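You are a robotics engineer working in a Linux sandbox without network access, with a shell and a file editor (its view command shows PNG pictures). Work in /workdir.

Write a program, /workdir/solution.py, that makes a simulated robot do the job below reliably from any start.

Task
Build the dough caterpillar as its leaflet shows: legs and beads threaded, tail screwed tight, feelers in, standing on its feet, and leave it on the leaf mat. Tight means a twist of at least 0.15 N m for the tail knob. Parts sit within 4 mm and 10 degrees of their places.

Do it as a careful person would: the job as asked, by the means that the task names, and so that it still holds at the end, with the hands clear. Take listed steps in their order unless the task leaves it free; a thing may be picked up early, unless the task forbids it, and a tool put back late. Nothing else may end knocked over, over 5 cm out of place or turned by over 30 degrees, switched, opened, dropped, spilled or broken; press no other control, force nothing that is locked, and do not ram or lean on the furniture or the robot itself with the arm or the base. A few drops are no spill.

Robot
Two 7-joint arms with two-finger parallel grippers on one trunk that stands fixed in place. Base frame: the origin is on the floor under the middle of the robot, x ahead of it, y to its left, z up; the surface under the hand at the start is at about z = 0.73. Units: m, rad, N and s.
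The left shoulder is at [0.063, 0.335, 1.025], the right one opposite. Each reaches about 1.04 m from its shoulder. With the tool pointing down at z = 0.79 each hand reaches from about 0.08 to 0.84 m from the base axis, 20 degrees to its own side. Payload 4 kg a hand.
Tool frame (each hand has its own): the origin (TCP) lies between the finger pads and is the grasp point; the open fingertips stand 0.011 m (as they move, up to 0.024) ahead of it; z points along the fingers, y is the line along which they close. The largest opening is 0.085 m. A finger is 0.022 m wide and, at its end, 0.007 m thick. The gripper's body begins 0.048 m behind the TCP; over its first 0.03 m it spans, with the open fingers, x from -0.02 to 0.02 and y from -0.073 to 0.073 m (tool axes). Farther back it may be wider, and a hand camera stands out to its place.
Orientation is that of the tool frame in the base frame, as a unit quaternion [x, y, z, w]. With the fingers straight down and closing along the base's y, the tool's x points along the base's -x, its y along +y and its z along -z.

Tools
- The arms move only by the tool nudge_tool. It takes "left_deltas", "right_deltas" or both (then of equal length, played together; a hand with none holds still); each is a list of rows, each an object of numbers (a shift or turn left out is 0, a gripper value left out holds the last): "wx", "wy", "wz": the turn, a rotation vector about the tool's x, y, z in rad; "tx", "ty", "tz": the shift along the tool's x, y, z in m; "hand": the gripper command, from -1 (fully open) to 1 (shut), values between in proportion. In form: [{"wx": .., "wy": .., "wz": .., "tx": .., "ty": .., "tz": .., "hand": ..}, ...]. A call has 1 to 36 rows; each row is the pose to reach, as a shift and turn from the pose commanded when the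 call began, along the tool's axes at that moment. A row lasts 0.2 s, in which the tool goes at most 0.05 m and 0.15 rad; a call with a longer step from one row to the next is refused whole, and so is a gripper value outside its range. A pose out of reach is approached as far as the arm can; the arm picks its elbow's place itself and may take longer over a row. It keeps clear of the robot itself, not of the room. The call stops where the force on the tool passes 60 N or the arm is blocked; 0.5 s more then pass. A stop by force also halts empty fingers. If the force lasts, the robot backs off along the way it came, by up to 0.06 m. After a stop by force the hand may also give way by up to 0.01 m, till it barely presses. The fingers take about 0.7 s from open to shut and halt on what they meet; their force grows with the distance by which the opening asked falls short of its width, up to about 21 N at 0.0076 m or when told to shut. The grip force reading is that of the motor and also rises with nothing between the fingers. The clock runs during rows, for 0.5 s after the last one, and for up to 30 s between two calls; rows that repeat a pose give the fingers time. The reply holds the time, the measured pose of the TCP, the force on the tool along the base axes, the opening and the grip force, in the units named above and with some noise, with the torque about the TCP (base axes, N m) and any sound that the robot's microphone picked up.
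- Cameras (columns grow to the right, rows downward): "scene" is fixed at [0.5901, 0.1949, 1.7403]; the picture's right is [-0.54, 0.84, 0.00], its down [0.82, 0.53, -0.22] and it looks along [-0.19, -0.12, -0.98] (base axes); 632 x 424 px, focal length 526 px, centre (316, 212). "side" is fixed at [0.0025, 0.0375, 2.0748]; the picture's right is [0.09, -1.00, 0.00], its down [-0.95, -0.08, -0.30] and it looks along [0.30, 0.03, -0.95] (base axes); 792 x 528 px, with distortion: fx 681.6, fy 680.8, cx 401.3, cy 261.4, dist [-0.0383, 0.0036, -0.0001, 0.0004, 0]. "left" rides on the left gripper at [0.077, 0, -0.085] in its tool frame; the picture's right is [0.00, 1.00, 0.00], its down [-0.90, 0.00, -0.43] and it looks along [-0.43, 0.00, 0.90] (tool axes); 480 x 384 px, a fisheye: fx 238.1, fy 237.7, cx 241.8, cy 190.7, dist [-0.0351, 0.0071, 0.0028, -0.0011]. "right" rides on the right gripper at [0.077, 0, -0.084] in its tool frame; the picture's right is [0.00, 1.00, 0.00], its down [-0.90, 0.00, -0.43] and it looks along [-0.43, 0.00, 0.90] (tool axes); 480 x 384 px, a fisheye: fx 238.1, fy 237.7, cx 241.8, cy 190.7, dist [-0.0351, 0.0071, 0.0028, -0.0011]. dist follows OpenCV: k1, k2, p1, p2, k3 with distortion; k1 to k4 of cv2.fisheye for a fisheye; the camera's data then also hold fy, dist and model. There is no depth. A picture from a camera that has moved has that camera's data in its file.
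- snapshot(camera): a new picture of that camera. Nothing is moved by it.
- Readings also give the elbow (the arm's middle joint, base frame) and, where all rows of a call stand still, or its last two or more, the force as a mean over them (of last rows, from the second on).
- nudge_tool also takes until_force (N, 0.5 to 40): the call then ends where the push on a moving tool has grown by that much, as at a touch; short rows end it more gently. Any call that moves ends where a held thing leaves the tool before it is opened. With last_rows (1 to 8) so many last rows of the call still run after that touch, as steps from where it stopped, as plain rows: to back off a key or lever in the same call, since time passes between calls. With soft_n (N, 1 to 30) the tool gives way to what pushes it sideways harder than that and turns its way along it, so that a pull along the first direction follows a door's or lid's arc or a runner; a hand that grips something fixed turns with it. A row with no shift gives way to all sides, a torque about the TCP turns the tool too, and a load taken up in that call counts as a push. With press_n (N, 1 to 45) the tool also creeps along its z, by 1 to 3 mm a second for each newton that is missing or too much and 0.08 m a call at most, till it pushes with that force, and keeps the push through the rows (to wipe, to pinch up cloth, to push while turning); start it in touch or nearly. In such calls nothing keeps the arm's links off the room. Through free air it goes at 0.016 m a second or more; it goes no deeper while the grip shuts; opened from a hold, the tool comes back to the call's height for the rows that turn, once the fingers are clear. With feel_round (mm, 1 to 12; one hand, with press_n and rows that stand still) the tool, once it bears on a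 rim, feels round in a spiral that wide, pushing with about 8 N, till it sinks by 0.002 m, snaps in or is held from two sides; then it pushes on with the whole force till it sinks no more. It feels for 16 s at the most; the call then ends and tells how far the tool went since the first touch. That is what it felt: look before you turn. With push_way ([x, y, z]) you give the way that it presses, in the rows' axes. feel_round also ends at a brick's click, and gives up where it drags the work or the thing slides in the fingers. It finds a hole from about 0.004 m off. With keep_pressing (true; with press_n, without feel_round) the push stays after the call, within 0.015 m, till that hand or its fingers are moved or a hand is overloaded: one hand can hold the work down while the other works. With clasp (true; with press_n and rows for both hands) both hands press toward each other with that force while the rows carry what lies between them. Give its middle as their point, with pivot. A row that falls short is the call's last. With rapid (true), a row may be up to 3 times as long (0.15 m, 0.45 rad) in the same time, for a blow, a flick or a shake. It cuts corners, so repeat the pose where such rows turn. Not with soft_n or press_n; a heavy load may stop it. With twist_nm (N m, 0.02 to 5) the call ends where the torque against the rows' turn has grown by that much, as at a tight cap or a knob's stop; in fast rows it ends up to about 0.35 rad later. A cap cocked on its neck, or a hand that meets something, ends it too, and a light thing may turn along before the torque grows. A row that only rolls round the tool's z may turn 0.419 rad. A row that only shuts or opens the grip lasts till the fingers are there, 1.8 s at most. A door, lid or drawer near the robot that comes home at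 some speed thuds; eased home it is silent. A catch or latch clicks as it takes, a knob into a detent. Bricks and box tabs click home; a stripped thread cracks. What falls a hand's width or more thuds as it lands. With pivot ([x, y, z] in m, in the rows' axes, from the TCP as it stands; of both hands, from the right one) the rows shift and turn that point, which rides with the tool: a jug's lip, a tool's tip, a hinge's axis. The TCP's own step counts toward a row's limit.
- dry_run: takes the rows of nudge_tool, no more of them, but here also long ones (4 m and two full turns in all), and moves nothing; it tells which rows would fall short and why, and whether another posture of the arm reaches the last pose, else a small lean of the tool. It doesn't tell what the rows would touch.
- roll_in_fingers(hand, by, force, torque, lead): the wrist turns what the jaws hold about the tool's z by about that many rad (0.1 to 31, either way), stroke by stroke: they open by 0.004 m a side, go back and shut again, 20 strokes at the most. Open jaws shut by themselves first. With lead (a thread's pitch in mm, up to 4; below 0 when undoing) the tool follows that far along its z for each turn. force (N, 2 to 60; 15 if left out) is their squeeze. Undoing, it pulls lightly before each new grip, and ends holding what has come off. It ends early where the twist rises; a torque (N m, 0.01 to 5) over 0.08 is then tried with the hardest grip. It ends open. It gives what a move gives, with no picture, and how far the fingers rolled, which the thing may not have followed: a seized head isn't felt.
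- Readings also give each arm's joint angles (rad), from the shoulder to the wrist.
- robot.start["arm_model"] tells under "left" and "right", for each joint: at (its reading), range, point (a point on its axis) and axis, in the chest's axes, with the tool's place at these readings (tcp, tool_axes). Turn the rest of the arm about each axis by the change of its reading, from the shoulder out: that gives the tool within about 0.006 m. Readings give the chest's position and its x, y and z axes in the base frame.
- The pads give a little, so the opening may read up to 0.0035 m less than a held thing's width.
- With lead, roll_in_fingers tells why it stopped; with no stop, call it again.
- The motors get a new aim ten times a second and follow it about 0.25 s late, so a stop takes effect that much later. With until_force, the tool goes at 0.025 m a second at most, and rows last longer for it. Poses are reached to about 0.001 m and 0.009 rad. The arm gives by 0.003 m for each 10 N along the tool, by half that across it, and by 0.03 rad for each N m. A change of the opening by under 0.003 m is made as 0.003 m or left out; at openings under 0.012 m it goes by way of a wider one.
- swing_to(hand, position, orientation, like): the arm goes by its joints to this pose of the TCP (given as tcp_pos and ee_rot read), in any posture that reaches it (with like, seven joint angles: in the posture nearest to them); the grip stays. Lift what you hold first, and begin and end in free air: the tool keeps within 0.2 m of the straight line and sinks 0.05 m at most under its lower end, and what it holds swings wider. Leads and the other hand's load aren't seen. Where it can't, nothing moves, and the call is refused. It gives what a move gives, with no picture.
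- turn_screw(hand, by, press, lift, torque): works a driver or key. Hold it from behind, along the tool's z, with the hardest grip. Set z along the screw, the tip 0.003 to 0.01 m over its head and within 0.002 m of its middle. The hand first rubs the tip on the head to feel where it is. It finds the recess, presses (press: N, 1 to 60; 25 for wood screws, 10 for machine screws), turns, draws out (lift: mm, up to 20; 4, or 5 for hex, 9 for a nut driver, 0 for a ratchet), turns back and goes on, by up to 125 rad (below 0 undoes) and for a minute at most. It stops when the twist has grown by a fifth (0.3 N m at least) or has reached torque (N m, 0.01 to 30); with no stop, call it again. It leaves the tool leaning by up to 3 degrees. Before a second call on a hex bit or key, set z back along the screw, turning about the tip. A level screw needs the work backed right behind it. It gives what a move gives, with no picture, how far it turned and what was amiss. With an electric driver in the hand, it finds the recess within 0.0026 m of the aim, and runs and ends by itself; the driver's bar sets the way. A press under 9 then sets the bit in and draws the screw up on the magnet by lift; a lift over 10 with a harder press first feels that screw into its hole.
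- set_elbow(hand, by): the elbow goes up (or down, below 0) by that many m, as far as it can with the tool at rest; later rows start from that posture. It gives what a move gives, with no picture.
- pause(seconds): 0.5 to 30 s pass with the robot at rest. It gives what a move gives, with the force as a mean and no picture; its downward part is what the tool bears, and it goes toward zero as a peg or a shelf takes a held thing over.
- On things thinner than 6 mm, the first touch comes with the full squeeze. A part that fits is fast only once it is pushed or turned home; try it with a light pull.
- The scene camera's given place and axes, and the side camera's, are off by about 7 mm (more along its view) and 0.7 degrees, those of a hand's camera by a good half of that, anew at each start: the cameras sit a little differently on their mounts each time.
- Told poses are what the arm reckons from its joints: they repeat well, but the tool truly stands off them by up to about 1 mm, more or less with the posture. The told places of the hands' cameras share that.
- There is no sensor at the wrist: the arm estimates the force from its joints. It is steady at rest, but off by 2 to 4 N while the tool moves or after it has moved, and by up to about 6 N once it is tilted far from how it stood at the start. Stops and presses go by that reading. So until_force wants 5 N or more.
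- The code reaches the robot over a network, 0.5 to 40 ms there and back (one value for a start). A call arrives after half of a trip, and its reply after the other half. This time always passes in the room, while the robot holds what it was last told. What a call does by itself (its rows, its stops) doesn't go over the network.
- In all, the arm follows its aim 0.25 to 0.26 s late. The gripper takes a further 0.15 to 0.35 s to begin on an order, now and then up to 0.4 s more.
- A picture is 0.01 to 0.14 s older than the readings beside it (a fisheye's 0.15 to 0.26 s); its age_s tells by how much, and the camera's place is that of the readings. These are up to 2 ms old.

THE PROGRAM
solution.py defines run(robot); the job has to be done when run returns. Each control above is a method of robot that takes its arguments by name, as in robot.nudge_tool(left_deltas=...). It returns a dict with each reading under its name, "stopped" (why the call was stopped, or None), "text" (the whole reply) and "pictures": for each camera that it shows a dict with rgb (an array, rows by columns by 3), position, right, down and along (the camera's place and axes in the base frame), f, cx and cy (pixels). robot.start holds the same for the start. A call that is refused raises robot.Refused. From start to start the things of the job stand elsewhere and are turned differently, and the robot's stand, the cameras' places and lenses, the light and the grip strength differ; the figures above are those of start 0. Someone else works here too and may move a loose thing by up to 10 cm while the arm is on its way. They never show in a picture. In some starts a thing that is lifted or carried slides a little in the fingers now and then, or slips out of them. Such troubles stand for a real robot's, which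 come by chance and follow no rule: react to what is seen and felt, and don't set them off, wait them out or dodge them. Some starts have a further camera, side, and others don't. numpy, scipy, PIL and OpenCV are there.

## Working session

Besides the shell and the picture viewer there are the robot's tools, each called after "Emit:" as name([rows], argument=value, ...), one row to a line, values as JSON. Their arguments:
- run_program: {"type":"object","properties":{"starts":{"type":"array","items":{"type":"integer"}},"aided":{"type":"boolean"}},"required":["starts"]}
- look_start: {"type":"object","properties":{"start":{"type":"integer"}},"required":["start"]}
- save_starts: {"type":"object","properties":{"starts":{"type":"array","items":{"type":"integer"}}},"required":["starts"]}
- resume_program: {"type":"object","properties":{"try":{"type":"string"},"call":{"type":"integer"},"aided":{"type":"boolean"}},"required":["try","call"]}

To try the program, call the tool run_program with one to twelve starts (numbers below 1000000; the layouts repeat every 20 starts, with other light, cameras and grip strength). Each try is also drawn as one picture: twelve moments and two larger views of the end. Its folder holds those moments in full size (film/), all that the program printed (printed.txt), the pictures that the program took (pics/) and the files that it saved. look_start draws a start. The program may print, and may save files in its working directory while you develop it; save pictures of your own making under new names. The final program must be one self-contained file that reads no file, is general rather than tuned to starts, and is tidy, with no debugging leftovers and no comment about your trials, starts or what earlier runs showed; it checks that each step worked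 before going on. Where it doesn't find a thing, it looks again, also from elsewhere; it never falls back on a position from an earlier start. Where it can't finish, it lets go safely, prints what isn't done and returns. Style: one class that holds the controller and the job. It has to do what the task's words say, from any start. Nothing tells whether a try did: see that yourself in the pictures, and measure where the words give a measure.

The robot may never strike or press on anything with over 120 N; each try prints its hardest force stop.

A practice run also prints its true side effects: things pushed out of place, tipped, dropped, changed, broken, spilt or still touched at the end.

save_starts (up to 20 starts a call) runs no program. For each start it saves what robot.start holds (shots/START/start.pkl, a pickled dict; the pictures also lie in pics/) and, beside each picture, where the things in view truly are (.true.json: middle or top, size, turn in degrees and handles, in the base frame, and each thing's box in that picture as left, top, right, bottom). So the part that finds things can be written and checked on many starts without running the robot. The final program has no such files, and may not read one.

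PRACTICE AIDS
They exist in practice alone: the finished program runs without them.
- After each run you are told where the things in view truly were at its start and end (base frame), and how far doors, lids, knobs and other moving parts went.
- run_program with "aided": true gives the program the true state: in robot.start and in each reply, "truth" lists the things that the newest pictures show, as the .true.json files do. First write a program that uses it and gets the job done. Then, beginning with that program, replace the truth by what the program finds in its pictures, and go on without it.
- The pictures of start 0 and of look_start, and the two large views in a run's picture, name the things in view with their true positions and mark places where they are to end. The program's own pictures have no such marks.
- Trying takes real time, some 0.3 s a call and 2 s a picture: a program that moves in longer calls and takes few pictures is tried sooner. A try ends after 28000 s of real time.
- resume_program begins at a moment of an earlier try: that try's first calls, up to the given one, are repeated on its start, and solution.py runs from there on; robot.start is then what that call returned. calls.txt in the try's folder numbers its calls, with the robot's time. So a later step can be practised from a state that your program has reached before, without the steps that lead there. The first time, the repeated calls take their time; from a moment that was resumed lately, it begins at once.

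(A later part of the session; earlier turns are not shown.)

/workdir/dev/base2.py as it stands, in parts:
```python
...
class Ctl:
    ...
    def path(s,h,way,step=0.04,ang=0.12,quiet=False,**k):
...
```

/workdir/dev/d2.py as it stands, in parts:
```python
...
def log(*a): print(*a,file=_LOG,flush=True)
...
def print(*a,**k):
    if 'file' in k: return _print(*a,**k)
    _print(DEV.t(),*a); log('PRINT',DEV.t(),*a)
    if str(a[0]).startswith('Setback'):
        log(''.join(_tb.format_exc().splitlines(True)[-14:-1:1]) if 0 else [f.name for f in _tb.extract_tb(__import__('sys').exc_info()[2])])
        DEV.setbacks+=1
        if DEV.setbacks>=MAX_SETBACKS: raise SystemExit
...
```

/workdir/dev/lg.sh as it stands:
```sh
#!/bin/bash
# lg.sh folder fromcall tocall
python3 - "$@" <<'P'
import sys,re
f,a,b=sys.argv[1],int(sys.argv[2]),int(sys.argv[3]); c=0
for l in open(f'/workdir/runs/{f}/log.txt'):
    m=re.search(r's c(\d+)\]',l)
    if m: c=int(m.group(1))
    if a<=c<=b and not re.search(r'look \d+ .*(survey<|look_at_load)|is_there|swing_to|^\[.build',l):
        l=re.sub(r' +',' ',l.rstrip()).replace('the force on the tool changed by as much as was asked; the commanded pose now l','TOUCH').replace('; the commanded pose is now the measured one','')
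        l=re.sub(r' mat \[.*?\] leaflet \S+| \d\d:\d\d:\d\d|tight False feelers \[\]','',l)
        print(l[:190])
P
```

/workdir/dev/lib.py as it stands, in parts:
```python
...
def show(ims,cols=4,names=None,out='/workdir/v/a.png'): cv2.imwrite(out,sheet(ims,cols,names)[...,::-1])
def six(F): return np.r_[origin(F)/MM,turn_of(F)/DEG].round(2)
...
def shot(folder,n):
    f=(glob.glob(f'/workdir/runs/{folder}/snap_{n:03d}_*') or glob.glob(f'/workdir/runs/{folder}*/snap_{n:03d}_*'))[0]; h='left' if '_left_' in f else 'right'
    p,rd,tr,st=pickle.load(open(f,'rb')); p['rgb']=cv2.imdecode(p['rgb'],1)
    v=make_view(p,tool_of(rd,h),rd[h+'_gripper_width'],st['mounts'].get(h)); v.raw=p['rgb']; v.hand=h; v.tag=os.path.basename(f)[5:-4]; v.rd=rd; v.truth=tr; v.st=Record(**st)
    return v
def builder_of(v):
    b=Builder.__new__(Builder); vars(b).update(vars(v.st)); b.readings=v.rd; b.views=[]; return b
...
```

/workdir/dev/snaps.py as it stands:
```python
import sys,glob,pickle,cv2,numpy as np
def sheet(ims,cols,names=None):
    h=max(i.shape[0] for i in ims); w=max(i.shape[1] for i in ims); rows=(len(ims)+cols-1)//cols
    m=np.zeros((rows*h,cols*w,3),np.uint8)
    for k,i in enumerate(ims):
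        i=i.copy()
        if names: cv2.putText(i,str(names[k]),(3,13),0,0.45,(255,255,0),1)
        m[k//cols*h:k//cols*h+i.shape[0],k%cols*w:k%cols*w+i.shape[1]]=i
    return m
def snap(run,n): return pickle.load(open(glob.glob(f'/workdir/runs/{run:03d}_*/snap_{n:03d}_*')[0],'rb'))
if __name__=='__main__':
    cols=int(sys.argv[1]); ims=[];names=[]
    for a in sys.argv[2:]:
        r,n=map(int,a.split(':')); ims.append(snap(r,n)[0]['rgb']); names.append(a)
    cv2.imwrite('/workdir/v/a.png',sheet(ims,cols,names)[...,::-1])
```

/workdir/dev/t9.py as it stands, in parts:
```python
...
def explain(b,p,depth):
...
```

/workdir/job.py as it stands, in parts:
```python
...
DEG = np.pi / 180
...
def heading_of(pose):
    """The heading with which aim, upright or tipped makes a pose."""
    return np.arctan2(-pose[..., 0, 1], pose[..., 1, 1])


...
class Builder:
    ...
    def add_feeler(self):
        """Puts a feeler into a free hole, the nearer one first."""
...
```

Emit:
run_program(starts=[47,43,54,41,51,35,45,13], aided=true)

```text
start 47: the program ran to its end; ended at 376 s after 252 calls; force stops 0; side effects: grub blue1 broken; grub orange1 broken; grub red1 broken; grub blue2 broken; grub orange2 broken; picture: runs/057_start47/film.png
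truly, at the start (base frame, m): leaf mat top [0.535, 0.04, 0.732], turned -90.0 degrees; caterpillar head middle [0.524, 0.039, 0.864], turned 35.0 degrees; leg piece middle [0.345, 0.095, 0.735], turned -29.0 degrees; dough bead middle [0.35, -0.016, 0.748], turned 113.0 degrees; dough bead middle [0.443, 0.315, 0.748], turned 81.0 degrees; leg piece middle [0.49, -0.287, 0.735], turned 25.0 degrees; dough bead middle [0.316, -0.095, 0.748], turned 92.0 degrees; dough bead middle [0.351, 0.207, 0.748], turned 99.0 degrees; leg piece middle [0.366, 0.306, 0.735], turned 146.0 degrees; dough bead middle [0.487, -0.198, 0.748], turned 91.0 degrees; feeler middle [0.529, 0.36, 0.765], turned 126.0 degrees; feeler middle [0.557, 0.321, 0.765], turned 126.0 degrees; tail knob middle [0.589, -0.235, 0.747], turned -81.0 degrees; door lever middle [0.089, 0.522, 1.021], turned to -0.0 degrees (shut 0.0, open 40.0); feeler block middle [0.543, 0.34, 0.741], turned -54.0 degrees; dough caterpillar leaflet middle [0.764, 0.068, 0.863], turned -91.0 degrees
truly, at the end (base frame, m): leaf mat top [0.535, 0.04, 0.732], turned -90.0 degrees; caterpillar head middle [0.524, 0.039, 0.864], turned 35.0 degrees; leg piece middle [0.345, 0.095, 0.735], turned -29.0 degrees; dough bead middle [0.351, -0.018, 0.748], turned 111.0 degrees; dough bead middle [0.443, 0.317, 0.748], turned 75.0 degrees; leg piece middle [0.49, -0.287, 0.735], turned 25.0 degrees; dough bead middle [0.315, -0.095, 0.748], turned 94.0 degrees; dough bead middle [0.349, 0.208, 0.748], turned 105.0 degrees; leg piece middle [0.366, 0.306, 0.735], turned 146.0 degrees; dough bead middle [0.488, -0.201, 0.748], turned 97.0 degrees; feeler middle [0.529, 0.36, 0.765], turned 126.0 degrees; feeler middle [0.557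, 0.321, 0.765], turned 126.0 degrees; tail knob middle [0.589, -0.235, 0.747], turned -81.0 degrees; feeler block middle [0.543, 0.34, 0.741], turned -54.0 degrees; heart middle [0.467, -0.383, 0.739], turned -80.0 degrees; door lever middle [0.089, 0.522, 1.021], turned to -0.0 degrees (shut 0.0, open 40.0)
truly, parts that move: door lever turns from 0 (shut) to 40 (open) degrees: -0 at the start, -0 to -0 on the way, -0 at the end

start 43: the program ran to its end; ended at 371 s after 254 calls; force stops 0; side effects: grub blue1 broken; grub orange1 broken; grub blue2 broken; grub orange2 broken; picture: runs/057_start43/film.png
truly, at the start (base frame, m): leaf mat top [0.535, 0.04, 0.732], turned -90.0 degrees; caterpillar head middle [0.51, 0.088, 0.864], turned 32.0 degrees; leg piece middle [0.346, 0.119, 0.735], turned -33.0 degrees; dough bead middle [0.373, -0.008, 0.748], turned 86.0 degrees; dough bead middle [0.433, 0.289, 0.748], turned 83.0 degrees; leg piece middle [0.337, -0.159, 0.735], turned 57.0 degrees; dough bead middle [0.318, -0.075, 0.748], turned 72.0 degrees; dough bead middle [0.333, 0.206, 0.748], turned 95.0 degrees; leg piece middle [0.461, 0.396, 0.735], turned 145.0 degrees; dough bead middle [0.496, -0.23, 0.748], turned 83.0 degrees; feeler middle [0.595, 0.376, 0.765], turned 61.0 degrees; feeler middle [0.571, 0.334, 0.765], turned 61.0 degrees; tail knob middle [0.595, -0.222, 0.747], turned -113.0 degrees; feeler block middle [0.583, 0.355, 0.741], turned -119.0 degrees; door lever middle [0.089, 0.522, 1.021], turned to -0.0 degrees (shut 0.0, open 40.0); dough caterpillar leaflet middle [0.754, 0.058, 0.863], turned -90.0 degrees
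truly, at the end (base frame, m): leaf mat top [0.535, 0.04, 0.732], turned -90.0 degrees; caterpillar head middle [0.51, 0.088, 0.864], turned 32.0 degrees; leg piece middle [0.346, 0.119, 0.735], turned -33.0 degrees; dough bead middle [0.372, -0.008, 0.748], turned 82.0 degrees; dough bead middle [0.433, 0.292, 0.748], turned 75.0 degrees; leg piece middle [0.337, -0.159, 0.735], turned 57.0 degrees; dough bead middle [0.317, -0.074, 0.748], turned 75.0 degrees; dough bead middle [0.33, 0.206, 0.748], turned 108.0 degrees; leg piece middle [0.461, 0.396, 0.735], turned 145.0 degrees; dough bead middle [0.496, -0.232, 0.748], turned 75.0 degrees; feeler middle [0.595, 0.376, 0.765], turned 61.0 degrees; feeler middle [0.571, 0.334, 0.765], turned 61.0 degrees; tail knob middle [0.595, -0.222, 0.747], turned -113.0 degrees; feeler block middle [0.583, 0.355, 0.741], turned -119.0 degrees; heart middle [0.467, -0.383, 0.739], turned -80.0 degrees; door lever middle [0.089, 0.522, 1.021], turned to -0.0 degrees (shut 0.0, open 40.0)
truly, parts that move: door lever turns from 0 (shut) to 40 (open) degrees: -0 at the start, -0 to -0 on the way, -0 at the end

start 54: the program ran to its end; ended at 388 s after 254 calls; force stops 0; side effects: grub blue1 broken; grub orange1 broken; grub blue2 broken; picture: runs/057_start54/film.png
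truly, at the start (base frame, m): leaf mat top [0.535, 0.04, 0.732], turned -90.0 degrees; caterpillar head middle [0.552, 0.055, 0.864], turned 25.0 degrees; leg piece middle [0.357, 0.092, 0.735], turned -5.0 degrees; dough bead middle [0.325, 0.004, 0.748], turned 70.0 degrees; dough bead middle [0.486, 0.286, 0.748], turned 105.0 degrees; leg piece middle [0.333, -0.187, 0.735], turned -2.0 degrees; dough bead middle [0.379, -0.088, 0.748], turned 70.0 degrees; dough bead middle [0.348, 0.171, 0.748], turned 77.0 degrees; leg piece middle [0.375, 0.364, 0.735], turned 146.0 degrees; dough bead middle [0.542, -0.273, 0.748], turned 81.0 degrees; feeler middle [0.593, 0.334, 0.765], turned 69.0 degrees; feeler middle [0.576, 0.289, 0.765], turned 69.0 degrees; tail knob middle [0.658, -0.213, 0.747], turned -72.0 degrees; feeler block middle [0.584, 0.311, 0.741], turned -111.0 degrees; door lever middle [0.089, 0.522, 1.021], turned to -0.0 degrees (shut 0.0, open 40.0)
truly, at the end (base frame, m): leaf mat top [0.535, 0.04, 0.732], turned -90.0 degrees; caterpillar head middle [0.552, 0.055, 0.864], turned 25.0 degrees; leg piece middle [0.357, 0.092, 0.735], turned -5.0 degrees; dough bead middle [0.327, 0.003, 0.748], turned 80.0 degrees; dough bead middle [0.488, 0.286, 0.748], turned 109.0 degrees; leg piece middle [0.333, -0.187, 0.735], turned -2.0 degrees; dough bead middle [0.377, -0.089, 0.748], turned 75.0 degrees; dough bead middle [0.347, 0.171, 0.748], turned 80.0 degrees; leg piece middle [0.375, 0.364, 0.735], turned 146.0 degrees; dough bead middle [0.577, -0.312, 0.748], turned 88.0 degrees; feeler middle [0.593, 0.334, 0.765], turned 69.0 degrees; feeler middle [0.576, 0.289, 0.765], turned 69.0 degrees; tail knob middle [0.658, -0.213, 0.747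], turned -72.0 degrees; feeler block middle [0.584, 0.311, 0.741], turned -111.0 degrees; heart middle [0.467, -0.383, 0.739], turned -80.0 degrees; door lever middle [0.089, 0.522, 1.021], turned to -0.0 degrees (shut 0.0, open 40.0)
truly, parts that move: door lever turns from 0 (shut) to 40 (open) degrees: -0 at the start, -0 to -0 on the way, -0 at the end

start 41: the program ran to its end; ended at 401 s after 255 calls; force stops 0; side effects: grub blue1 broken; grub orange1 broken; grub blue2 broken; grub orange2 broken; picture: runs/057_start41/film.png
truly, at the start (base frame, m): leaf mat top [0.535, 0.04, 0.732], turned -90.0 degrees; caterpillar head middle [0.506, 0.079, 0.864], turned 24.0 degrees; leg piece middle [0.355, 0.091, 0.735], turned -37.0 degrees; dough bead middle [0.316, 0.009, 0.748], turned 88.0 degrees; dough bead middle [0.558, 0.318, 0.748], turned 84.0 degrees; leg piece middle [0.346, -0.2, 0.735], turned 35.0 degrees; dough bead middle [0.377, -0.03, 0.748], turned 90.0 degrees; dough bead middle [0.331, 0.192, 0.748], turned 122.0 degrees; leg piece middle [0.451, 0.362, 0.735], turned 134.0 degrees; dough bead middle [0.376, -0.114, 0.748], turned 100.0 degrees; feeler middle [0.624, 0.358, 0.765], turned 108.0 degrees; feeler middle [0.638, 0.312, 0.765], turned 108.0 degrees; tail knob middle [0.605, -0.236, 0.747], turned -98.0 degrees; door lever middle [0.088, 0.522, 1.021], turned to -0.0 degrees (shut 0.0, open 40.0); feeler block middle [0.631, 0.335, 0.741], turned -72.0 degrees; dough caterpillar leaflet middle [0.763, 0.049, 0.863], turned -92.0 degrees
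truly, at the end (base frame, m): leaf mat top [0.535, 0.04, 0.732], turned -90.0 degrees; caterpillar head middle [0.506, 0.079, 0.864], turned 24.0 degrees; leg piece middle [0.355, 0.091, 0.735], turned -37.0 degrees; dough bead middle [0.32, 0.008, 0.748], turned 89.0 degrees; dough bead middle [0.561, 0.319, 0.748], turned 81.0 degrees; leg piece middle [0.346, -0.2, 0.735], turned 35.0 degrees; dough bead middle [0.374, -0.03, 0.748], turned 90.0 degrees; dough bead middle [0.328, 0.192, 0.748], turned 128.0 degrees; leg piece middle [0.451, 0.362, 0.735], turned 134.0 degrees; dough bead middle [0.376, -0.112, 0.748], turned 108.0 degrees; feeler middle [0.624, 0.358, 0.765], turned 108.0 degrees; feeler middle [0.638, 0.312, 0.765], turned 108.0 degrees; tail knob middle [0.605, -0.236, 0.747], turned -98.0 degrees; feeler block middle [0.631, 0.335, 0.741], turned -72.0 degrees; heart middle [0.467, -0.383, 0.739], turned -80.0 degrees; door lever middle [0.088, 0.522, 1.021], turned to -0.0 degrees (shut 0.0, open 40.0)
truly, parts that move: door lever turns from 0 (shut) to 40 (open) degrees: -0 at the start, -0 to -0 on the way, -0 at the end

start 51: the program ran to its end; ended at 370 s after 251 calls; force stops 0; side effects: grub blue1 broken; grub orange1 broken; grub blue2 broken; grub orange2 broken; picture: runs/057_start51/film.png
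truly, at the start (base frame, m): leaf mat top [0.535, 0.04, 0.732], turned -90.0 degrees; caterpillar head middle [0.489, 0.009, 0.864], turned -15.0 degrees; leg piece middle [0.346, 0.099, 0.735], turned -34.0 degrees; dough bead middle [0.365, -0.009, 0.748], turned 80.0 degrees; dough bead middle [0.466, 0.312, 0.748], turned 71.0 degrees; leg piece middle [0.371, -0.189, 0.735], turned 37.0 degrees; dough bead middle [0.372, -0.089, 0.748], turned 100.0 degrees; dough bead middle [0.334, 0.204, 0.748], turned 69.0 degrees; leg piece middle [0.336, 0.33, 0.735], turned 172.0 degrees; dough bead middle [0.483, -0.26, 0.748], turned 59.0 degrees; feeler middle [0.572, 0.332, 0.765], turned 119.0 degrees; feeler middle [0.595, 0.29, 0.765], turned 119.0 degrees; tail knob middle [0.579, -0.233, 0.747], turned -91.0 degrees; feeler block middle [0.584, 0.311, 0.741], turned -61.0 degrees
truly, at the end (base frame, m): leaf mat top [0.535, 0.04, 0.732], turned -90.0 degrees; caterpillar head middle [0.489, 0.009, 0.864], turned -15.0 degrees; leg piece middle [0.346, 0.099, 0.735], turned -34.0 degrees; dough bead middle [0.364, -0.012, 0.748], turned 80.0 degrees; dough bead middle [0.466, 0.313, 0.748], turned 79.0 degrees; leg piece middle [0.371, -0.189, 0.735], turned 37.0 degrees; dough bead middle [0.371, -0.088, 0.748], turned 104.0 degrees; dough bead middle [0.331, 0.205, 0.748], turned 79.0 degrees; leg piece middle [0.336, 0.33, 0.735], turned 172.0 degrees; dough bead middle [0.48, -0.262, 0.748], turned 62.0 degrees; feeler middle [0.572, 0.332, 0.765], turned 119.0 degrees; feeler middle [0.595, 0.29, 0.765], turned 119.0 degrees; tail knob middle [0.579, -0.233, 0.747], turned -91.0 degrees; feeler block middle [0.584, 0.311, 0.741], turned -61.0 degrees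; heart middle [0.467, -0.383, 0.739], turned -80.0 degrees; dough caterpillar leaflet middle [0.767, -0.067, 0.863], turned -88.0 degrees

start 35: the program ran to its end; ended at 398 s after 261 calls; force stops 0; side effects: grub blue1 broken; grub orange1 broken; grub blue2 broken; picture: runs/057_start35/film.png
truly, at the start (base frame, m): leaf mat top [0.535, 0.04, 0.732], turned -90.0 degrees; caterpillar head middle [0.54, 0.096, 0.864], turned -17.0 degrees; leg piece middle [0.361, 0.121, 0.735], turned -34.0 degrees; dough bead middle [0.357, 0.012, 0.748], turned 78.0 degrees; dough bead middle [0.458, 0.29, 0.748], turned 68.0 degrees; leg piece middle [0.37, -0.215, 0.735], turned 30.0 degrees; dough bead middle [0.351, -0.102, 0.748], turned 110.0 degrees; dough bead middle [0.342, 0.213, 0.748], turned 83.0 degrees; leg piece middle [0.376, 0.342, 0.735], turned 145.0 degrees; dough bead middle [0.489, -0.232, 0.748], turned 80.0 degrees; feeler middle [0.545, 0.356, 0.765], turned 88.0 degrees; feeler middle [0.543, 0.308, 0.765], turned 88.0 degrees; tail knob middle [0.614, -0.201, 0.747], turned -74.0 degrees; door lever middle [0.088, 0.522, 1.021], turned to -0.0 degrees (shut 0.0, open 40.0); feeler block middle [0.544, 0.332, 0.741], turned -92.0 degrees; dough caterpillar leaflet middle [0.754, 0.096, 0.863], turned -89.0 degrees
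truly, at the end (base frame, m): leaf mat top [0.535, 0.04, 0.732], turned -90.0 degrees; caterpillar head middle [0.54, 0.096, 0.864], turned -17.0 degrees; leg piece middle [0.361, 0.121, 0.735], turned -34.0 degrees; dough bead middle [0.355, 0.012, 0.748], turned 79.0 degrees; dough bead middle [0.459, 0.292, 0.748], turned 79.0 degrees; leg piece middle [0.37, -0.215, 0.735], turned 30.0 degrees; dough bead middle [0.35, -0.102, 0.748], turned 105.0 degrees; dough bead middle [0.339, 0.214, 0.748], turned 80.0 degrees; leg piece middle [0.376, 0.342, 0.735], turned 145.0 degrees; dough bead middle [0.556, -0.261, 0.748], turned 77.0 degrees; feeler middle [0.545, 0.356, 0.765], turned 88.0 degrees; feeler middle [0.543, 0.308, 0.765], turned 88.0 degrees; tail knob middle [0.614, -0.201, 0.747], turned -74.0 degrees; feeler block middle [0.544, 0.332, 0.741], turned -92.0 degrees; heart middle [0.467, -0.383, 0.739], turned -80.0 degrees; flower middle [0.56, -0.395, 0.739], turned -55.0 degrees
truly, parts that move: door lever turns from 0 (shut) to 40 (open) degrees: -0 at the start, -0 to -0 on the way, -0 at the end

start 45: the program ran to its end; ended at 385 s after 254 calls; force stops 0; side effects: grub blue1 broken; picture: runs/057_start45/film.png
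truly, at the start (base frame, m): leaf mat top [0.535, 0.04, 0.732], turned -90.0 degrees; caterpillar head middle [0.525, 0.09, 0.864], turned -6.0 degrees; leg piece middle [0.367, 0.065, 0.735], turned 1.0 degrees; dough bead middle [0.351, -0.018, 0.748], turned 110.0 degrees; dough bead middle [0.458, 0.341, 0.748], turned 78.0 degrees; leg piece middle [0.376, -0.237, 0.735], turned 27.0 degrees; dough bead middle [0.346, -0.099, 0.748], turned 89.0 degrees; dough bead middle [0.388, 0.196, 0.748], turned 96.0 degrees; leg piece middle [0.369, 0.286, 0.735], turned 154.0 degrees; dough bead middle [0.458, -0.247, 0.748], turned 81.0 degrees; feeler middle [0.599, 0.34, 0.765], turned 90.0 degrees; feeler middle [0.599, 0.292, 0.765], turned 90.0 degrees; tail knob middle [0.595, -0.234, 0.747], turned -56.0 degrees; door lever middle [0.089, 0.522, 1.021], turned to -0.0 degrees (shut 0.0, open 40.0); feeler block middle [0.599, 0.316, 0.741], turned -90.0 degrees
truly, at the end (base frame, m): leaf mat top [0.535, 0.04, 0.732], turned -90.0 degrees; caterpillar head middle [0.525, 0.09, 0.864], turned -6.0 degrees; leg piece middle [0.367, 0.065, 0.735], turned 1.0 degrees; dough bead middle [0.35, -0.018, 0.748], turned 110.0 degrees; dough bead middle [0.507, 0.414, 0.748], turned 84.0 degrees; leg piece middle [0.376, -0.237, 0.735], turned 27.0 degrees; dough bead middle [0.344, -0.098, 0.748], turned 89.0 degrees; dough bead middle [0.385, 0.196, 0.748], turned 108.0 degrees; leg piece middle [0.369, 0.286, 0.735], turned 154.0 degrees; dough bead middle [0.456, -0.247, 0.748], turned 80.0 degrees; feeler middle [0.599, 0.34, 0.765], turned 90.0 degrees; feeler middle [0.599, 0.292, 0.765], turned 90.0 degrees; tail knob middle [0.595, -0.234, 0.747],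 turned -56.0 degrees; feeler block middle [0.599, 0.316, 0.741], turned -90.0 degrees; heart middle [0.467, -0.383, 0.739], turned -80.0 degrees; dough caterpillar leaflet middle [0.768, -0.026, 0.863], turned -90.0 degrees
truly, parts that move: door lever turns from 0 (shut) to 40 (open) degrees: -0 at the start, -0 to -0 on the way, -0 at the end

start 13: the program ran to its end; ended at 364 s after 252 calls; force stops 0; side effects: grub orange1 broken; grub red1 broken; grub blue2 broken; grub orange2 broken; picture: runs/057_start13/film.png
truly, at the start (base frame, m): leaf mat top [0.535, 0.04, 0.732], turned -90.0 degrees; caterpillar head middle [0.551, -0.007, 0.864], turned 20.0 degrees; leg piece middle [0.338, 0.082, 0.735], turned 0.0 degrees; dough bead middle [0.389, 0.005, 0.748], turned 92.0 degrees; dough bead middle [0.51, 0.335, 0.748], turned 85.0 degrees; leg piece middle [0.397, -0.198, 0.735], turned 4.0 degrees; dough bead middle [0.382, -0.064, 0.748], turned 66.0 degrees; dough bead middle [0.379, 0.206, 0.748], turned 67.0 degrees; leg piece middle [0.416, 0.332, 0.735], turned -172.0 degrees; dough bead middle [0.498, -0.215, 0.748], turned 89.0 degrees; feeler middle [0.618, 0.331, 0.765], turned 78.0 degrees; feeler middle [0.608, 0.284, 0.765], turned 78.0 degrees; tail knob middle [0.595, -0.205, 0.747], turned -59.0 degrees; feeler block middle [0.613, 0.307, 0.741], turned -102.0 degrees
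truly, at the end (base frame, m): leaf mat top [0.535, 0.04, 0.732], turned -90.0 degrees; caterpillar head middle [0.551, -0.007, 0.864], turned 20.0 degrees; leg piece middle [0.338, 0.082, 0.735], turned 0.0 degrees; dough bead middle [0.294, 0.005, 0.748], turned 93.0 degrees; dough bead middle [0.51, 0.339, 0.748], turned 82.0 degrees; leg piece middle [0.397, -0.198, 0.735], turned 4.0 degrees; dough bead middle [0.383, -0.063, 0.748], turned 68.0 degrees; dough bead middle [0.378, 0.203, 0.748], turned 78.0 degrees; leg piece middle [0.416, 0.332, 0.735], turned -172.0 degrees; dough bead middle [0.501, -0.217, 0.748], turned 92.0 degrees; feeler middle [0.618, 0.331, 0.765], turned 78.0 degrees; feeler middle [0.608, 0.284, 0.765], turned 78.0 degrees; tail knob middle [0.595, -0.205, 0.747], turned -59.0 degrees; feeler block middle [0.613, 0.307, 0.741], turned -102.0 degrees; heart middle [0.467, -0.383, 0.739], turned -80.0 degrees; door lever middle [0.088, 0.522, 1.021], turned to -0.0 degrees (shut 0.0, open 40.0)
truly, parts that move: door lever turns from 0 (shut) to 40 (open) degrees: -0 at the start, -0 to -0 on the way, -0 at the end
```

```bash
cd /workdir; python3 - <<'E'
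import glob,re,collections
by=collections.defaultdict(list)
for d in sorted(glob.glob('runs/057_start*')):
    for l in open(d+'/log.txt'):
        if l.startswith('##'):
            p=l.split()
            if p[1]=='ERR': print(l); continue
            by[p[3]].append((d[-2:],p[2],p[4],p[5],p[6],l))
for k,v in by.items():
    print('==',k); cur=None; s=''
    for st,i,dt,a,b,l in v:
        if st!=cur: s+='\n  '+st+': '; cur=st
        s+=f'{i}|{a}>{b.split("/")[1]} '
    print(s[1:])
print(by['roll3'][0][5][:900]); print(by['roll5'][0][5][:900])
E
```

```text
== steps
  13: 0|46.4/0.1,43.6/0.5,49.2/0.1!>14.2 7|46.0/0.0,43.2/0.2,39.2/0.0>0.0 5|45.6/0.0,42.8/1.2,40.0/0.0!>0.4 3|46.0/0.0,42.8/0.0,38.4/1.6>1.2 1|46.0/0.0,42.8/0.0,40.0/0.7>1.2 
  35: 5|45.9/0.2,43.2/0.5,40.5/1.1!>1.0 3|45.9/0.0,42.9/0.1,39.3/1.4>1.4 1|46.5/0.1,42.9/1.2,40.8/1.5!>0.7 8|45.9/0.0,42.9/0.0,39.9/0.0>0.0 6|45.9/0.1,43.2/0.1,39.6/1.7>0.8 
  41: 8|46.7/0.1,42.9/0.1,39.9/0.8>1.7 6|46.0/0.0,43.3/0.4,39.9/1.8>2.2 4|45.6/0.0,42.9/0.1,39.9/0.4>0.9 2|46.0/0.1,43.3/1.1,39.9/1.8>1.5 0|46.0/0.0,43.3/0.9,39.9/2.4>1.7 
  43: 6|46.1/0.1,42.7/0.0,37.9/0.7>1.7 4|46.1/0.0,42.7/0.0,36.7/2.2>2.6 2|46.1/0.0,43.2/0.6,40.1/1.6>2.2 0|46.3/0.0,43.7/1.0,40.1/2.2>1.5 7|46.1/0.0,42.7/0.1,37.2/3.9>3.1 
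  45: 4|46.0/0.1,43.2/0.9,38.8/8.0>0.3 2|46.0/0.0,43.6/0.6,40.0/1.8>1.5 0|46.0/0.0,43.2/0.1,39.2/0.1>0.1 7|46.0/0.1,43.2/0.9,39.6/1.8>1.8 5|46.0/0.0,43.2/0.4,40.0/1.8>2.1 
  47: 2|46.1/0.1,43.2/0.7,38.0/3.4>3.5 0|46.4/0.0,43.5/0.7,38.3/3.1>3.5 7|46.1/0.1,42.9/0.0,40.3/0.9>0.5 5|46.7/0.0,42.9/0.1,38.9/0.9>1.4 3|45.5/0.0,42.9/0.5,48.4/0.0!>2.4 
  51: 7|46.5/0.1,42.9/0.9,39.6/1.8>1.4 5|45.9/0.1,43.2/0.1,39.6/1.8>1.6 3|45.9/0.2,43.2/0.6,39.9/1.7>1.5 1|45.9/0.2,43.2/0.9,39.9/2.2>1.7 8|45.9/0.0,43.2/0.3,39.9/2.4>1.9 
  54: 4|46.4/0.1,43.2/0.1,39.7/0.8>0.6 2|46.1/0.0,43.2/0.3,40.3/0.7!>0.9 0|46.4/0.1,43.2/0.0,39.0/0.1>0.2 7|46.1/0.1,43.2/0.0,34.6/13.3>0.9 5|46.7/0.1,42.9/0.5,40.6/0.6!>0.7 
== ramp
  13: 1|39.2/0.8>0.7 8|39.2/0.2>0.1 6|39.6/0.9>1.1 4|38.8/1.6>1.4 2|39.2/0.3>0.7 
  35: 6|39.9/1.3>1.4 4|39.6/1.0>1.3 2|39.6/1.9>1.9 0|40.8/0.1>0.0 7|39.6/1.3>1.6 
  41: 0|39.9/2.5>2.5 7|39.9/1.6!>2.5 5|44.5/1.4!>0.6 3|40.3/0.8>1.3 1|38.4/3.3>3.1 
  43: 7|39.1/0.7>0.3 5|40.1/0.7>0.8 3|39.1/2.7>2.4 1|40.1/1.6>2.1 8|40.1/0.3>0.5 
  45: 5|40.0/0.8!>0.7 3|40.0/0.1!>0.3 1|40.4/0.0>0.1 8|40.0/0.8>1.3 6|38.4/4.0>4.3 
  47: 3|38.0/2.7>3.5 1|40.0/0.4!>0.3 8|39.1/0.8>0.4 6|39.1/1.2>1.0 4|34.5/0.0>0.1 
  51: 8|40.5/0.8>1.1 6|40.5/1.4>2.0 4|39.9/1.2>1.5 2|39.9/2.5>1.9 0|39.9/1.5>1.3 
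  54: 5|40.0/0.4>0.8 3|39.7/1.1>0.9 1|40.3/0.1>0.0 8|39.0/0.7>0.7 6|39.0/1.2>1.5 
== moving
  13: 2|39.6/0.7>0.9 0|39.2/0.1>0.0 7|39.6/0.5>1.0 5|38.8/2.1>1.3 3|39.6/0.1>0.8 
  35: 7|40.5/0.8!>0.5 5|39.9/0.7>1.0 3|39.9/1.0>1.0 1|39.9/0.1>0.1 8|39.9/1.5>1.7 
  41: 1|43.7/0.8!>1.5 8|40.3/2.0>1.8 6|39.9/0.4>1.1 4|39.9/1.1>1.6 2|39.9/2.3>1.8 
  43: 8|39.6/0.1>0.7 6|37.2/2.7>2.9 4|42.5/0.1!>2.0 2|40.1/1.2!>2.2 0|40.1/2.1>1.3 
  45: 6|39.6/0.6>0.6 4|40.4/0.9>0.2 2|39.2/0.1>0.1 0|40.0/1.5>2.0 7|40.0/2.3>1.9 
  47: 4|38.9/2.1>2.0 2|38.3/1.4>1.4 0|38.9/2.3>2.4 7|38.9/1.5>1.6 5|40.0/1.0>0.4 
  51: 0|39.9/1.4>1.4 7|39.9/2.0>1.5 5|39.9/1.4!>1.1 3|40.5/1.5>1.5 1|40.5/1.7!>1.4 
  54: 6|38.7/1.5!>1.1 4|39.7/0.7>0.6 2|39.0/0.0>0.1 0|40.0/0.2!>0.5 7|39.0/1.4>1.0 
== from48
  13: 3|39.6/1.4>0.8 1|39.2/0.1>0.1 8|38.4/1.3>1.6 6|38.8/1.4>1.7 4|39.6/0.7>0.8 
  35: 8|40.8/1.5!>1.5 6|40.8/1.3!>1.1 4|39.3/9.3>2.4 2|39.9/0.1>0.1 0|40.5/2.5>2.0 
  41: 2|39.5/4.6>0.7 0|39.9/2.2>2.2 7|49.8/0.1!>0.5 5|40.3/1.2>0.1 3|40.3/1.8>1.8 
  43: 0|40.1/1.7>2.6 7|40.1/0.8>1.0 5|40.1/1.2>1.4 3|40.1/1.9>1.9 1|40.1/1.8>1.1 
  45: 7|40.0/0.2>0.8 5|39.6/0.8>0.4 3|39.2/0.2>0.0 1|40.4/1.7>1.7 8|40.4/1.6>1.8 
  47: 5|39.1/1.9>1.9 3|39.7/1.0>0.9 1|39.7/2.8>1.9 8|38.3/1.4>1.2 6|40.3/0.7>0.3 
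  51: 1|39.9/1.4!>1.5 8|40.5/1.2>1.4 6|40.5/1.2>1.4 4|39.9/1.4>1.9 2|40.5/6.0>1.6 
  54: 7|40.0/0.7>0.9 5|38.7/0.9>1.1 3|39.0/0.2>0.0 1|39.7/1.0>1.2 8|39.7/1.1>1.1 
== from51
  13: 4|38.4/1.4>1.6 2|39.2/0.0>0.0 0|40.0/1.7>1.9 7|38.4/1.9>1.4 5|40.0/0.6>0.6 
  35: 0|40.5/1.7>1.4 7|39.9/1.3>1.3 5|39.9/2.0>1.0 3|39.9/0.0>0.1 1|39.6/2.4>2.0 
  41: 3|39.9/1.6>1.2 1|40.3/1.9>1.8 8|38.4/7.5>1.6 6|39.9/1.0>0.7 4|39.9/1.6>1.9 
  43: 1|40.3/1.7>1.5 8|37.9/2.5>1.5 6|38.4/3.5>2.4 4|38.4/3.2>2.7 2|38.9/4.0>2.1 
  45: 8|39.2/0.1>0.2 6|39.6/1.0>0.4 4|39.2/0.0>0.0 2|40.0/2.0>2.3 0|40.0/2.4>2.2 
  47: 6|38.9/2.4>2.3 4|39.7/1.2>0.8 2|40.0/1.6>1.9 0|40.0/1.9>2.1 7|39.7/0.8>1.0 
  51: 2|40.5/0.9!>1.3 0|40.8/2.0>1.4 7|39.6/8.9>1.2 5|40.5/1.2!>1.4 3|38.7/4.7>1.6 
  54: 8|36.5/17.0>0.7 6|38.7/1.3>1.3 4|39.0/0.0>0.1 2|40.0/1.3>0.9 0|40.0/1.4>1.9 
== from54
  13: 5|39.6/0.7>0.4 3|39.2/0.0>0.1 1|38.8/2.3>2.8 8|39.6/0.8>1.2 6|40.0/0.9>0.3 
  35: 1|40.5/1.8>2.1 8|39.6/4.6>0.9 6|40.5/0.0!>0.9 4|39.9/0.0>0.0 2|40.5/1.4>1.2 
  41: 4|39.9/0.6>0.9 2|39.9/2.1>2.0 0|39.5/5.4>0.1 7|47.9/1.2!>1.3 5|39.9/2.4!>1.9 
  43: 2|37.9/17.0>0.6 0|40.1/1.3>1.4 7|40.1/1.5>1.9 5|39.6/1.3>1.4 3|39.6/1.3>1.7 
  45: 0|40.0/1.6>2.0 7|40.0/0.6>1.0 5|39.2/0.1>0.1 3|40.4/1.2>1.6 1|40.4/1.6>2.6 
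  47: 7|39.1/1.6>1.6 5|38.3/1.8>1.6 3|38.9/2.4>2.4 1|39.7/0.4!>0.7 8|39.7/0.3>0.8 
  51: 3|40.5/2.1!>1.0 1|40.5/1.3!>1.8 8|39.6/0.7>1.0 6|39.9/1.8>2.2 4|40.5/1.1!>1.9 
  54: 0|40.0/1.6>1.5 7|40.0/0.0!>0.8 5|39.0/0.0>0.1 3|38.7/1.2>1.2 1|38.4/2.6>2.3 
== from57
  13: 6|39.6/0.5>0.3 4|39.2/0.0>0.1 2|38.8/2.7>2.3 0|38.4/3.0>4.0 7|40.4/0.5>0.3 
  35: 2|38.7/12.2>1.5 0|40.5/2.2>1.9 7|39.9/1.5>0.8 5|39.9/0.0>0.0 3|40.5/0.9!>1.0 
  41: 5|39.9/0.9!>1.6 3|40.3/1.4>2.2 1|40.3/0.0>0.8 8|43.3/2.2!>0.8 6|40.3/1.5>2.0 
  43: 3|39.6/1.3>0.5 1|40.3/1.9>2.3 8|40.1/1.5>1.4 6|40.1/1.5>1.8 4|40.1/1.1>1.0 
  45: 1|40.4/1.4>2.1 8|40.0/0.6>1.0 6|39.2/0.1>0.0 4|40.0/2.0>1.8 2|40.8/1.4>1.9 
  47: 8|38.9/2.3>1.4 6|38.3/1.4>1.4 4|40.0/1.4>1.5 2|38.3/1.3>1.5 0|40.0/1.5>1.6 
  51: 4|40.5/1.4>1.3 2|39.9/2.4>1.9 0|39.9/2.0>1.6 7|40.5/1.5!>2.0 5|39.9/2.1>1.6 
  54: 1|39.7/1.7>1.9 8|39.7/1.4>1.6 6|39.0/0.2>0.1 4|40.0/1.3>0.5 2|40.0/1.4>1.7 
== from60
  13: 7|38.0/2.0>2.1 5|39.2/0.0>0.1 3|38.8/2.7>2.5 1|39.2/2.3>2.5 8|39.2/1.2>0.4 
  35: 3|40.5/1.8>0.8 1|40.8/1.3!>0.7 8|39.6/1.4>0.4 6|39.9/0.1>0.1 4|39.9/1.1>1.1 
  41: 6|39.9/1.3>0.8 4|42.2/7.0!>0.0 2|39.5/1.3>0.9 0|39.9/2.2>1.3 7|39.9/2.2>2.1 
  43: 4|40.1/0.5>0.7 2|39.1/2.5>2.7 0|40.1/1.5>2.3 7|39.1/0.1>0.9 5|39.6/1.6!>0.9 
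  45: 2|40.4/1.3>1.8 0|40.0/2.4>1.5 7|39.2/0.1>0.1 5|40.4/2.3>1.2 3|40.4/1.8!>1.9 
  47: 0|40.0/1.5>1.9 7|38.3/1.0>1.1 5|39.1/1.3>2.0 3|39.7/0.9>0.5 1|39.1/3.1>3.0 
  51: 5|39.9/2.4>1.9 3|40.8/1.6>0.1 1|40.5/1.8>1.7 8|39.9/1.7>2.1 6|40.5/1.2>1.6 
  54: 2|40.0/2.0>1.3 0|40.0/2.4>1.5 7|39.0/0.1>0.1 5|40.0/0.4!>1.0 3|39.0/2.1>2.5 
== from64
  13: 8|38.4/2.7>1.6 6|39.2/0.0>0.0 4|38.8/3.1>2.6 2|40.4/1.2!>0.4 0|39.6/0.1!>0.8 
  35: 4|39.9/1.7>1.5 2|39.9/1.8>1.4 0|39.6/1.8>1.8 7|39.9/0.1>0.1 5|38.7/14.3>0.1 
  41: 7|39.9/1.4!>0.8 5|40.3/1.7>1.1 3|39.9/0.7>0.8 1|40.3/1.4>1.5 8|39.9/2.1!>2.1 
  43: 5|40.1/1.0>0.2 3|39.6/7.6>1.2 1|40.3/1.8>1.7 8|40.1/1.0>2.3 6|40.1/2.2>1.2 
  45: 3|40.0/1.7>1.3 1|40.4/1.4>2.1 8|39.2/0.1>0.0 6|40.0/1.5!>1.8 4|40.4/2.3!>1.6 
  47: 1|39.1/1.8>2.3 8|39.7/0.9>0.5 6|35.7/24.5>0.0 4|39.7/1.1>0.8 2|39.1/3.1>2.5 
  51: 6|40.5/1.1>0.0 4|39.9/2.2>1.3 2|40.5/0.6>1.3 0|39.9/2.3>1.9 7|40.5/1.5>1.8 
  54: 3|40.3/0.3!>0.5 1|39.0/1.5>1.8 8|39.0/0.1>0.1 6|40.0/0.1!>1.3 4|38.7/2.4>1.7 
== roll5
  13: 9|24.8/0.1>0.0 9|24.4/0.1>0.0 
  35: 9|38.7/0.2>0.0 9|0.0/17.3!>17.0 
  41: 9|25.1/0.1>0.0 9|24.7/0.1>0.0 
  43: 9|24.5/0.2>0.0 9|21.1/45.0!>44.5 
  45: 9|26.0/0.0>0.0 9|0.0/28.7!>28.5 
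  47: 9|24.9/0.0>0.0 9|24.4/0.0>0.1 
  51: 9|33.6/0.0>0.2 9|32.7/0.1>0.0 
  54: 9|29.4/0.1>0.2 9|25.0/0.1>0.1 
== roll3
  13: 9|0.0/33.5!>33.6 9|24.8/0.0>0.1 
  35: 9|37.2/0.1>0.1 9|36.9/0.0>0.1 
  41: 9|25.5/0.1>0.0 9|25.1/0.1>0.1 
  43: 9|24.5/0.0>0.0 9|19.9/43.8!>45.1 
  45: 9|24.4/0.1>0.0 9|27.6/0.0>0.1 
  47: 9|19.1/42.9!>44.0 9|20.3/42.7!>43.7 
  51: 9|34.8/0.0>0.1 9|33.6/0.0>0.1 
  54: 9|25.9/0.1>0.2 9|0.0/23.6!>23.7 
## blue 9 roll3 2.90 0.0/33.5! 0.0/33.6 [-0.3  0.2 -0.2  0.2 -0.   0. ] ['fingers rolled: 0.0', 'strokes: 0', 'stopped: the jaws are shut, and hold nothing']

## blue 9 roll5 5.80 24.8/0.1 24.8/0.0 [-0.1  0.4 -0.9 -0.2 -0.1 -5.7] ['fingers rolled: -0.105', 'strokes: 1']
```

```bash
cd /workdir; dev/lg.sh 056_start41 681 690 | cut -c1-180; ls runs/056_start41 | grep snap | tail -4; cat > dev/t70.py <<'E'
exec(open('dev/lib.py').read())
exec('def explain'+open('dev/t9.py').read().split('def explain')[1].split('def trial')[0])
fs=sorted(glob.glob('runs/056_start41/snap_*'))[-2:]; vs=[shot('056_start41',int(os.path.basename(f)[5:8])) for f in fs]
show([v.raw for v in vs],2)
b=builder_of(vs[1]); b.views=vs
class Stop(Exception): pass
def fetch(e,poses):
    p=b.plan(e,poses); print('toll',p.toll); explain(b,p,e.depth); raise Stop
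b.fetch=fetch
pl=b.plan
def plan(e,poses):
    p=pl(e,poses); print('plan',len(e.ends),six(poses[0])[:2],round(heading_of(poses[0])/DEG),round(p.cost,1)); return p
b.plan=plan
try: b.add_feeler()
except Stop: pass
E
python3 dev/t70.py
```

```text
 has_feeler score 0.81 off [ 2. -0.61 0.34] cover [1. 0.88] True
SURVEY [1128s c686] count 9 body [539.41 160.87 765.62] -91.1 squared False tight True feelers [1] next ['putting in the feelers']
 truth [('cater', [538, 49, 766], 177.0, 90), ('leg p', [539, 135, 756], 87.0, 90), ('leg p', [536, -29, 756], 92.0, 90), ('leg p', [538, 53, 756], 89.0, 90), ('tail ', [535, -86, 
 find_parts feeler 2 views: [([440.3, 165.6], -5, 'LYING')]
 plan feeler left cost 72.1 toll 0.0 from [440.33 165.61] heading -5 lean 40 to [556.97 161.72 857.46] heading -121
 plan feeler left cost 56.1 toll 0.0 from [355.33 79.32] heading -90 lean 45 to [556.97 161.72 857.46] heading -1
 plan feeler left cost 4.7 toll 0.0 from [355.33 79.32] heading -135 lean 45 to [556.97 161.72 857.46] heading -121 high
 plan feeler left cost 49.1 toll 0.0 from [355.33 79.32] heading 180 lean 45 to [556.97 161.72 857.46] heading -91 high
 plan feeler right cost 208.5 toll 0.0 from [ 375.09 -120.71] heading -90 lean 45 to [556.97 161.72 857.46] heading 59 high
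 plan feeler left cost 178.9 toll 0.0 from [ 375.09 -120.71] heading -135 lean 45 to [556.97 161.72 857.46] heading -151
 plan feeler left cost 223.5 toll 0.0 from [ 375.09 -120.71] heading 180 lean 45 to [556.97 161.72 857.46] heading -151
 plan feeler left cost 32.2 toll 4.7 from [440.33 165.61] heading 175 lean 5 to [355.33 79.32 812.5 ] heading 45 high
 plan feeler left cost 32.2 toll 4.7 from [440.33 165.61] heading 175 lean 5 to [355.33 79.32 812.5 ] heading 45 high
 plan feeler left cost 32.2 toll 4.7 from [440.33 165.61] heading 175 lean 5 to [355.33 79.32 812.5 ] heading 45 high
PRINT [1128s c686] Setback: there is no safe way to take the feeler.
 has_feeler score 0.81 off [ 2.13 -0.6 0.5 ] cover [1. 0.88] True
SURVEY [1138s c690] count 9 body [539.36 160.89 765.48] -91.1 squared False tight True feelers [1] next ['putting in the feelers']
 truth [('cater', [538, 49, 766], 177.0, 90), ('leg p', [539, 135, 756], 87.0, 90), ('leg p', [536, -29, 756], 92.0, 90), ('leg p', [538, 53, 756], 89.0, 90), ('tail ', [535, -86, 
 find_parts feeler 2 views: [([440.7, 164.9], -5, 'LYING')]
 plan feeler left cost 67.9 toll 0.0 from [440.66 164.91] heading -5 lean 40 to [556.91 161.73 857.32] heading -121
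 plan feeler left cost 56.1 toll 0.0 from [355.33 79.32] heading -90 lean 45 to [556.91 161.73 857.32] heading -1
 plan feeler left cost 4.6 toll 0.0 from [355.33 79.32] heading -135 lean 45 to [556.91 161.73 857.32] heading -121 high
 plan feeler left cost 49.1 toll 0.0 from [355.33 79.32] heading 180 lean 45 to [556.91 161.73 857.32] heading -91 high
 plan feeler right cost 205.8 toll 0.0 from [ 375.09 -120.71] heading -90 lean 45 to [556.91 161.73 857.32] heading 59 high
 plan feeler left cost 178.8 toll 0.0 from [ 375.09 -120.71] heading -135 lean 45 to [556.91 161.73 857.32] heading -151
 plan feeler left cost 223.4 toll 0.0 from [ 375.09 -120.71] heading 180 lean 45 to [556.91 161.73 857.32] heading -151
 plan feeler left cost 32.7 toll 4.6 from [440.66 164.91] heading 175 lean 5 to [355.33 79.32 812.5 ] heading 45 high
 plan feeler left cost 32.7 toll 4.6 from [440.66 164.91] heading 175 lean 5 to [355.33 79.32 812.5 ] heading 45 high
 plan feeler left cost 32.7 toll 4.6 from [440.66 164.91] heading 175 lean 5 to [355.33 79.32 812.5 ] heading 45 high
PRINT [1138s c690] Setback: there is no safe way to take the feeler.
snap_142_left_survey-survey.pkl
snap_143_right_survey-survey.pkl
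snap_144_left_survey-survey.pkl
snap_145_right_survey-survey.pkl
plan 12 [437.15 167.53] -1 85.1
plan 12 [355.33  79.32] -90 56.2
plan 12 [355.33  79.32] -135 4.7
plan 12 [355.33  79.32] 180 49.1
plan 12 [ 375.09 -120.71] -90 213.2
plan 12 [ 375.09 -120.71] -135 178.9
plan 12 [ 375.09 -120.71] 180 223.5
plan 72 [437.15 167.53] -1 28.0
plan 72 [437.15 167.53] -1 28.0
plan 72 [437.15 167.53] -1 28.0
toll 4.652596877882788
    left part [0.437 0.168] grasp heading 179 end heading 45 cost 28.0:
       reach base 0.5 strain 0.00 q [ 0.7  0.7  0.3  2.1 -0.5  0.4  0.1] [[0.44 0.19] z0.79 r0.009: 11.7 gap -15]
       carry base 0.6 strain 0.00 q [ 0.6  0.5  0.2  1.9 -0.2  0.7  2.1] [[0.44 0.19] z0.79 r0.009: 7.6 gap -9]
       lower base 0.2 strain 0.00 q [ 0.8  0.7  0.2  2.1 -0.3  0.4  1.9]
```

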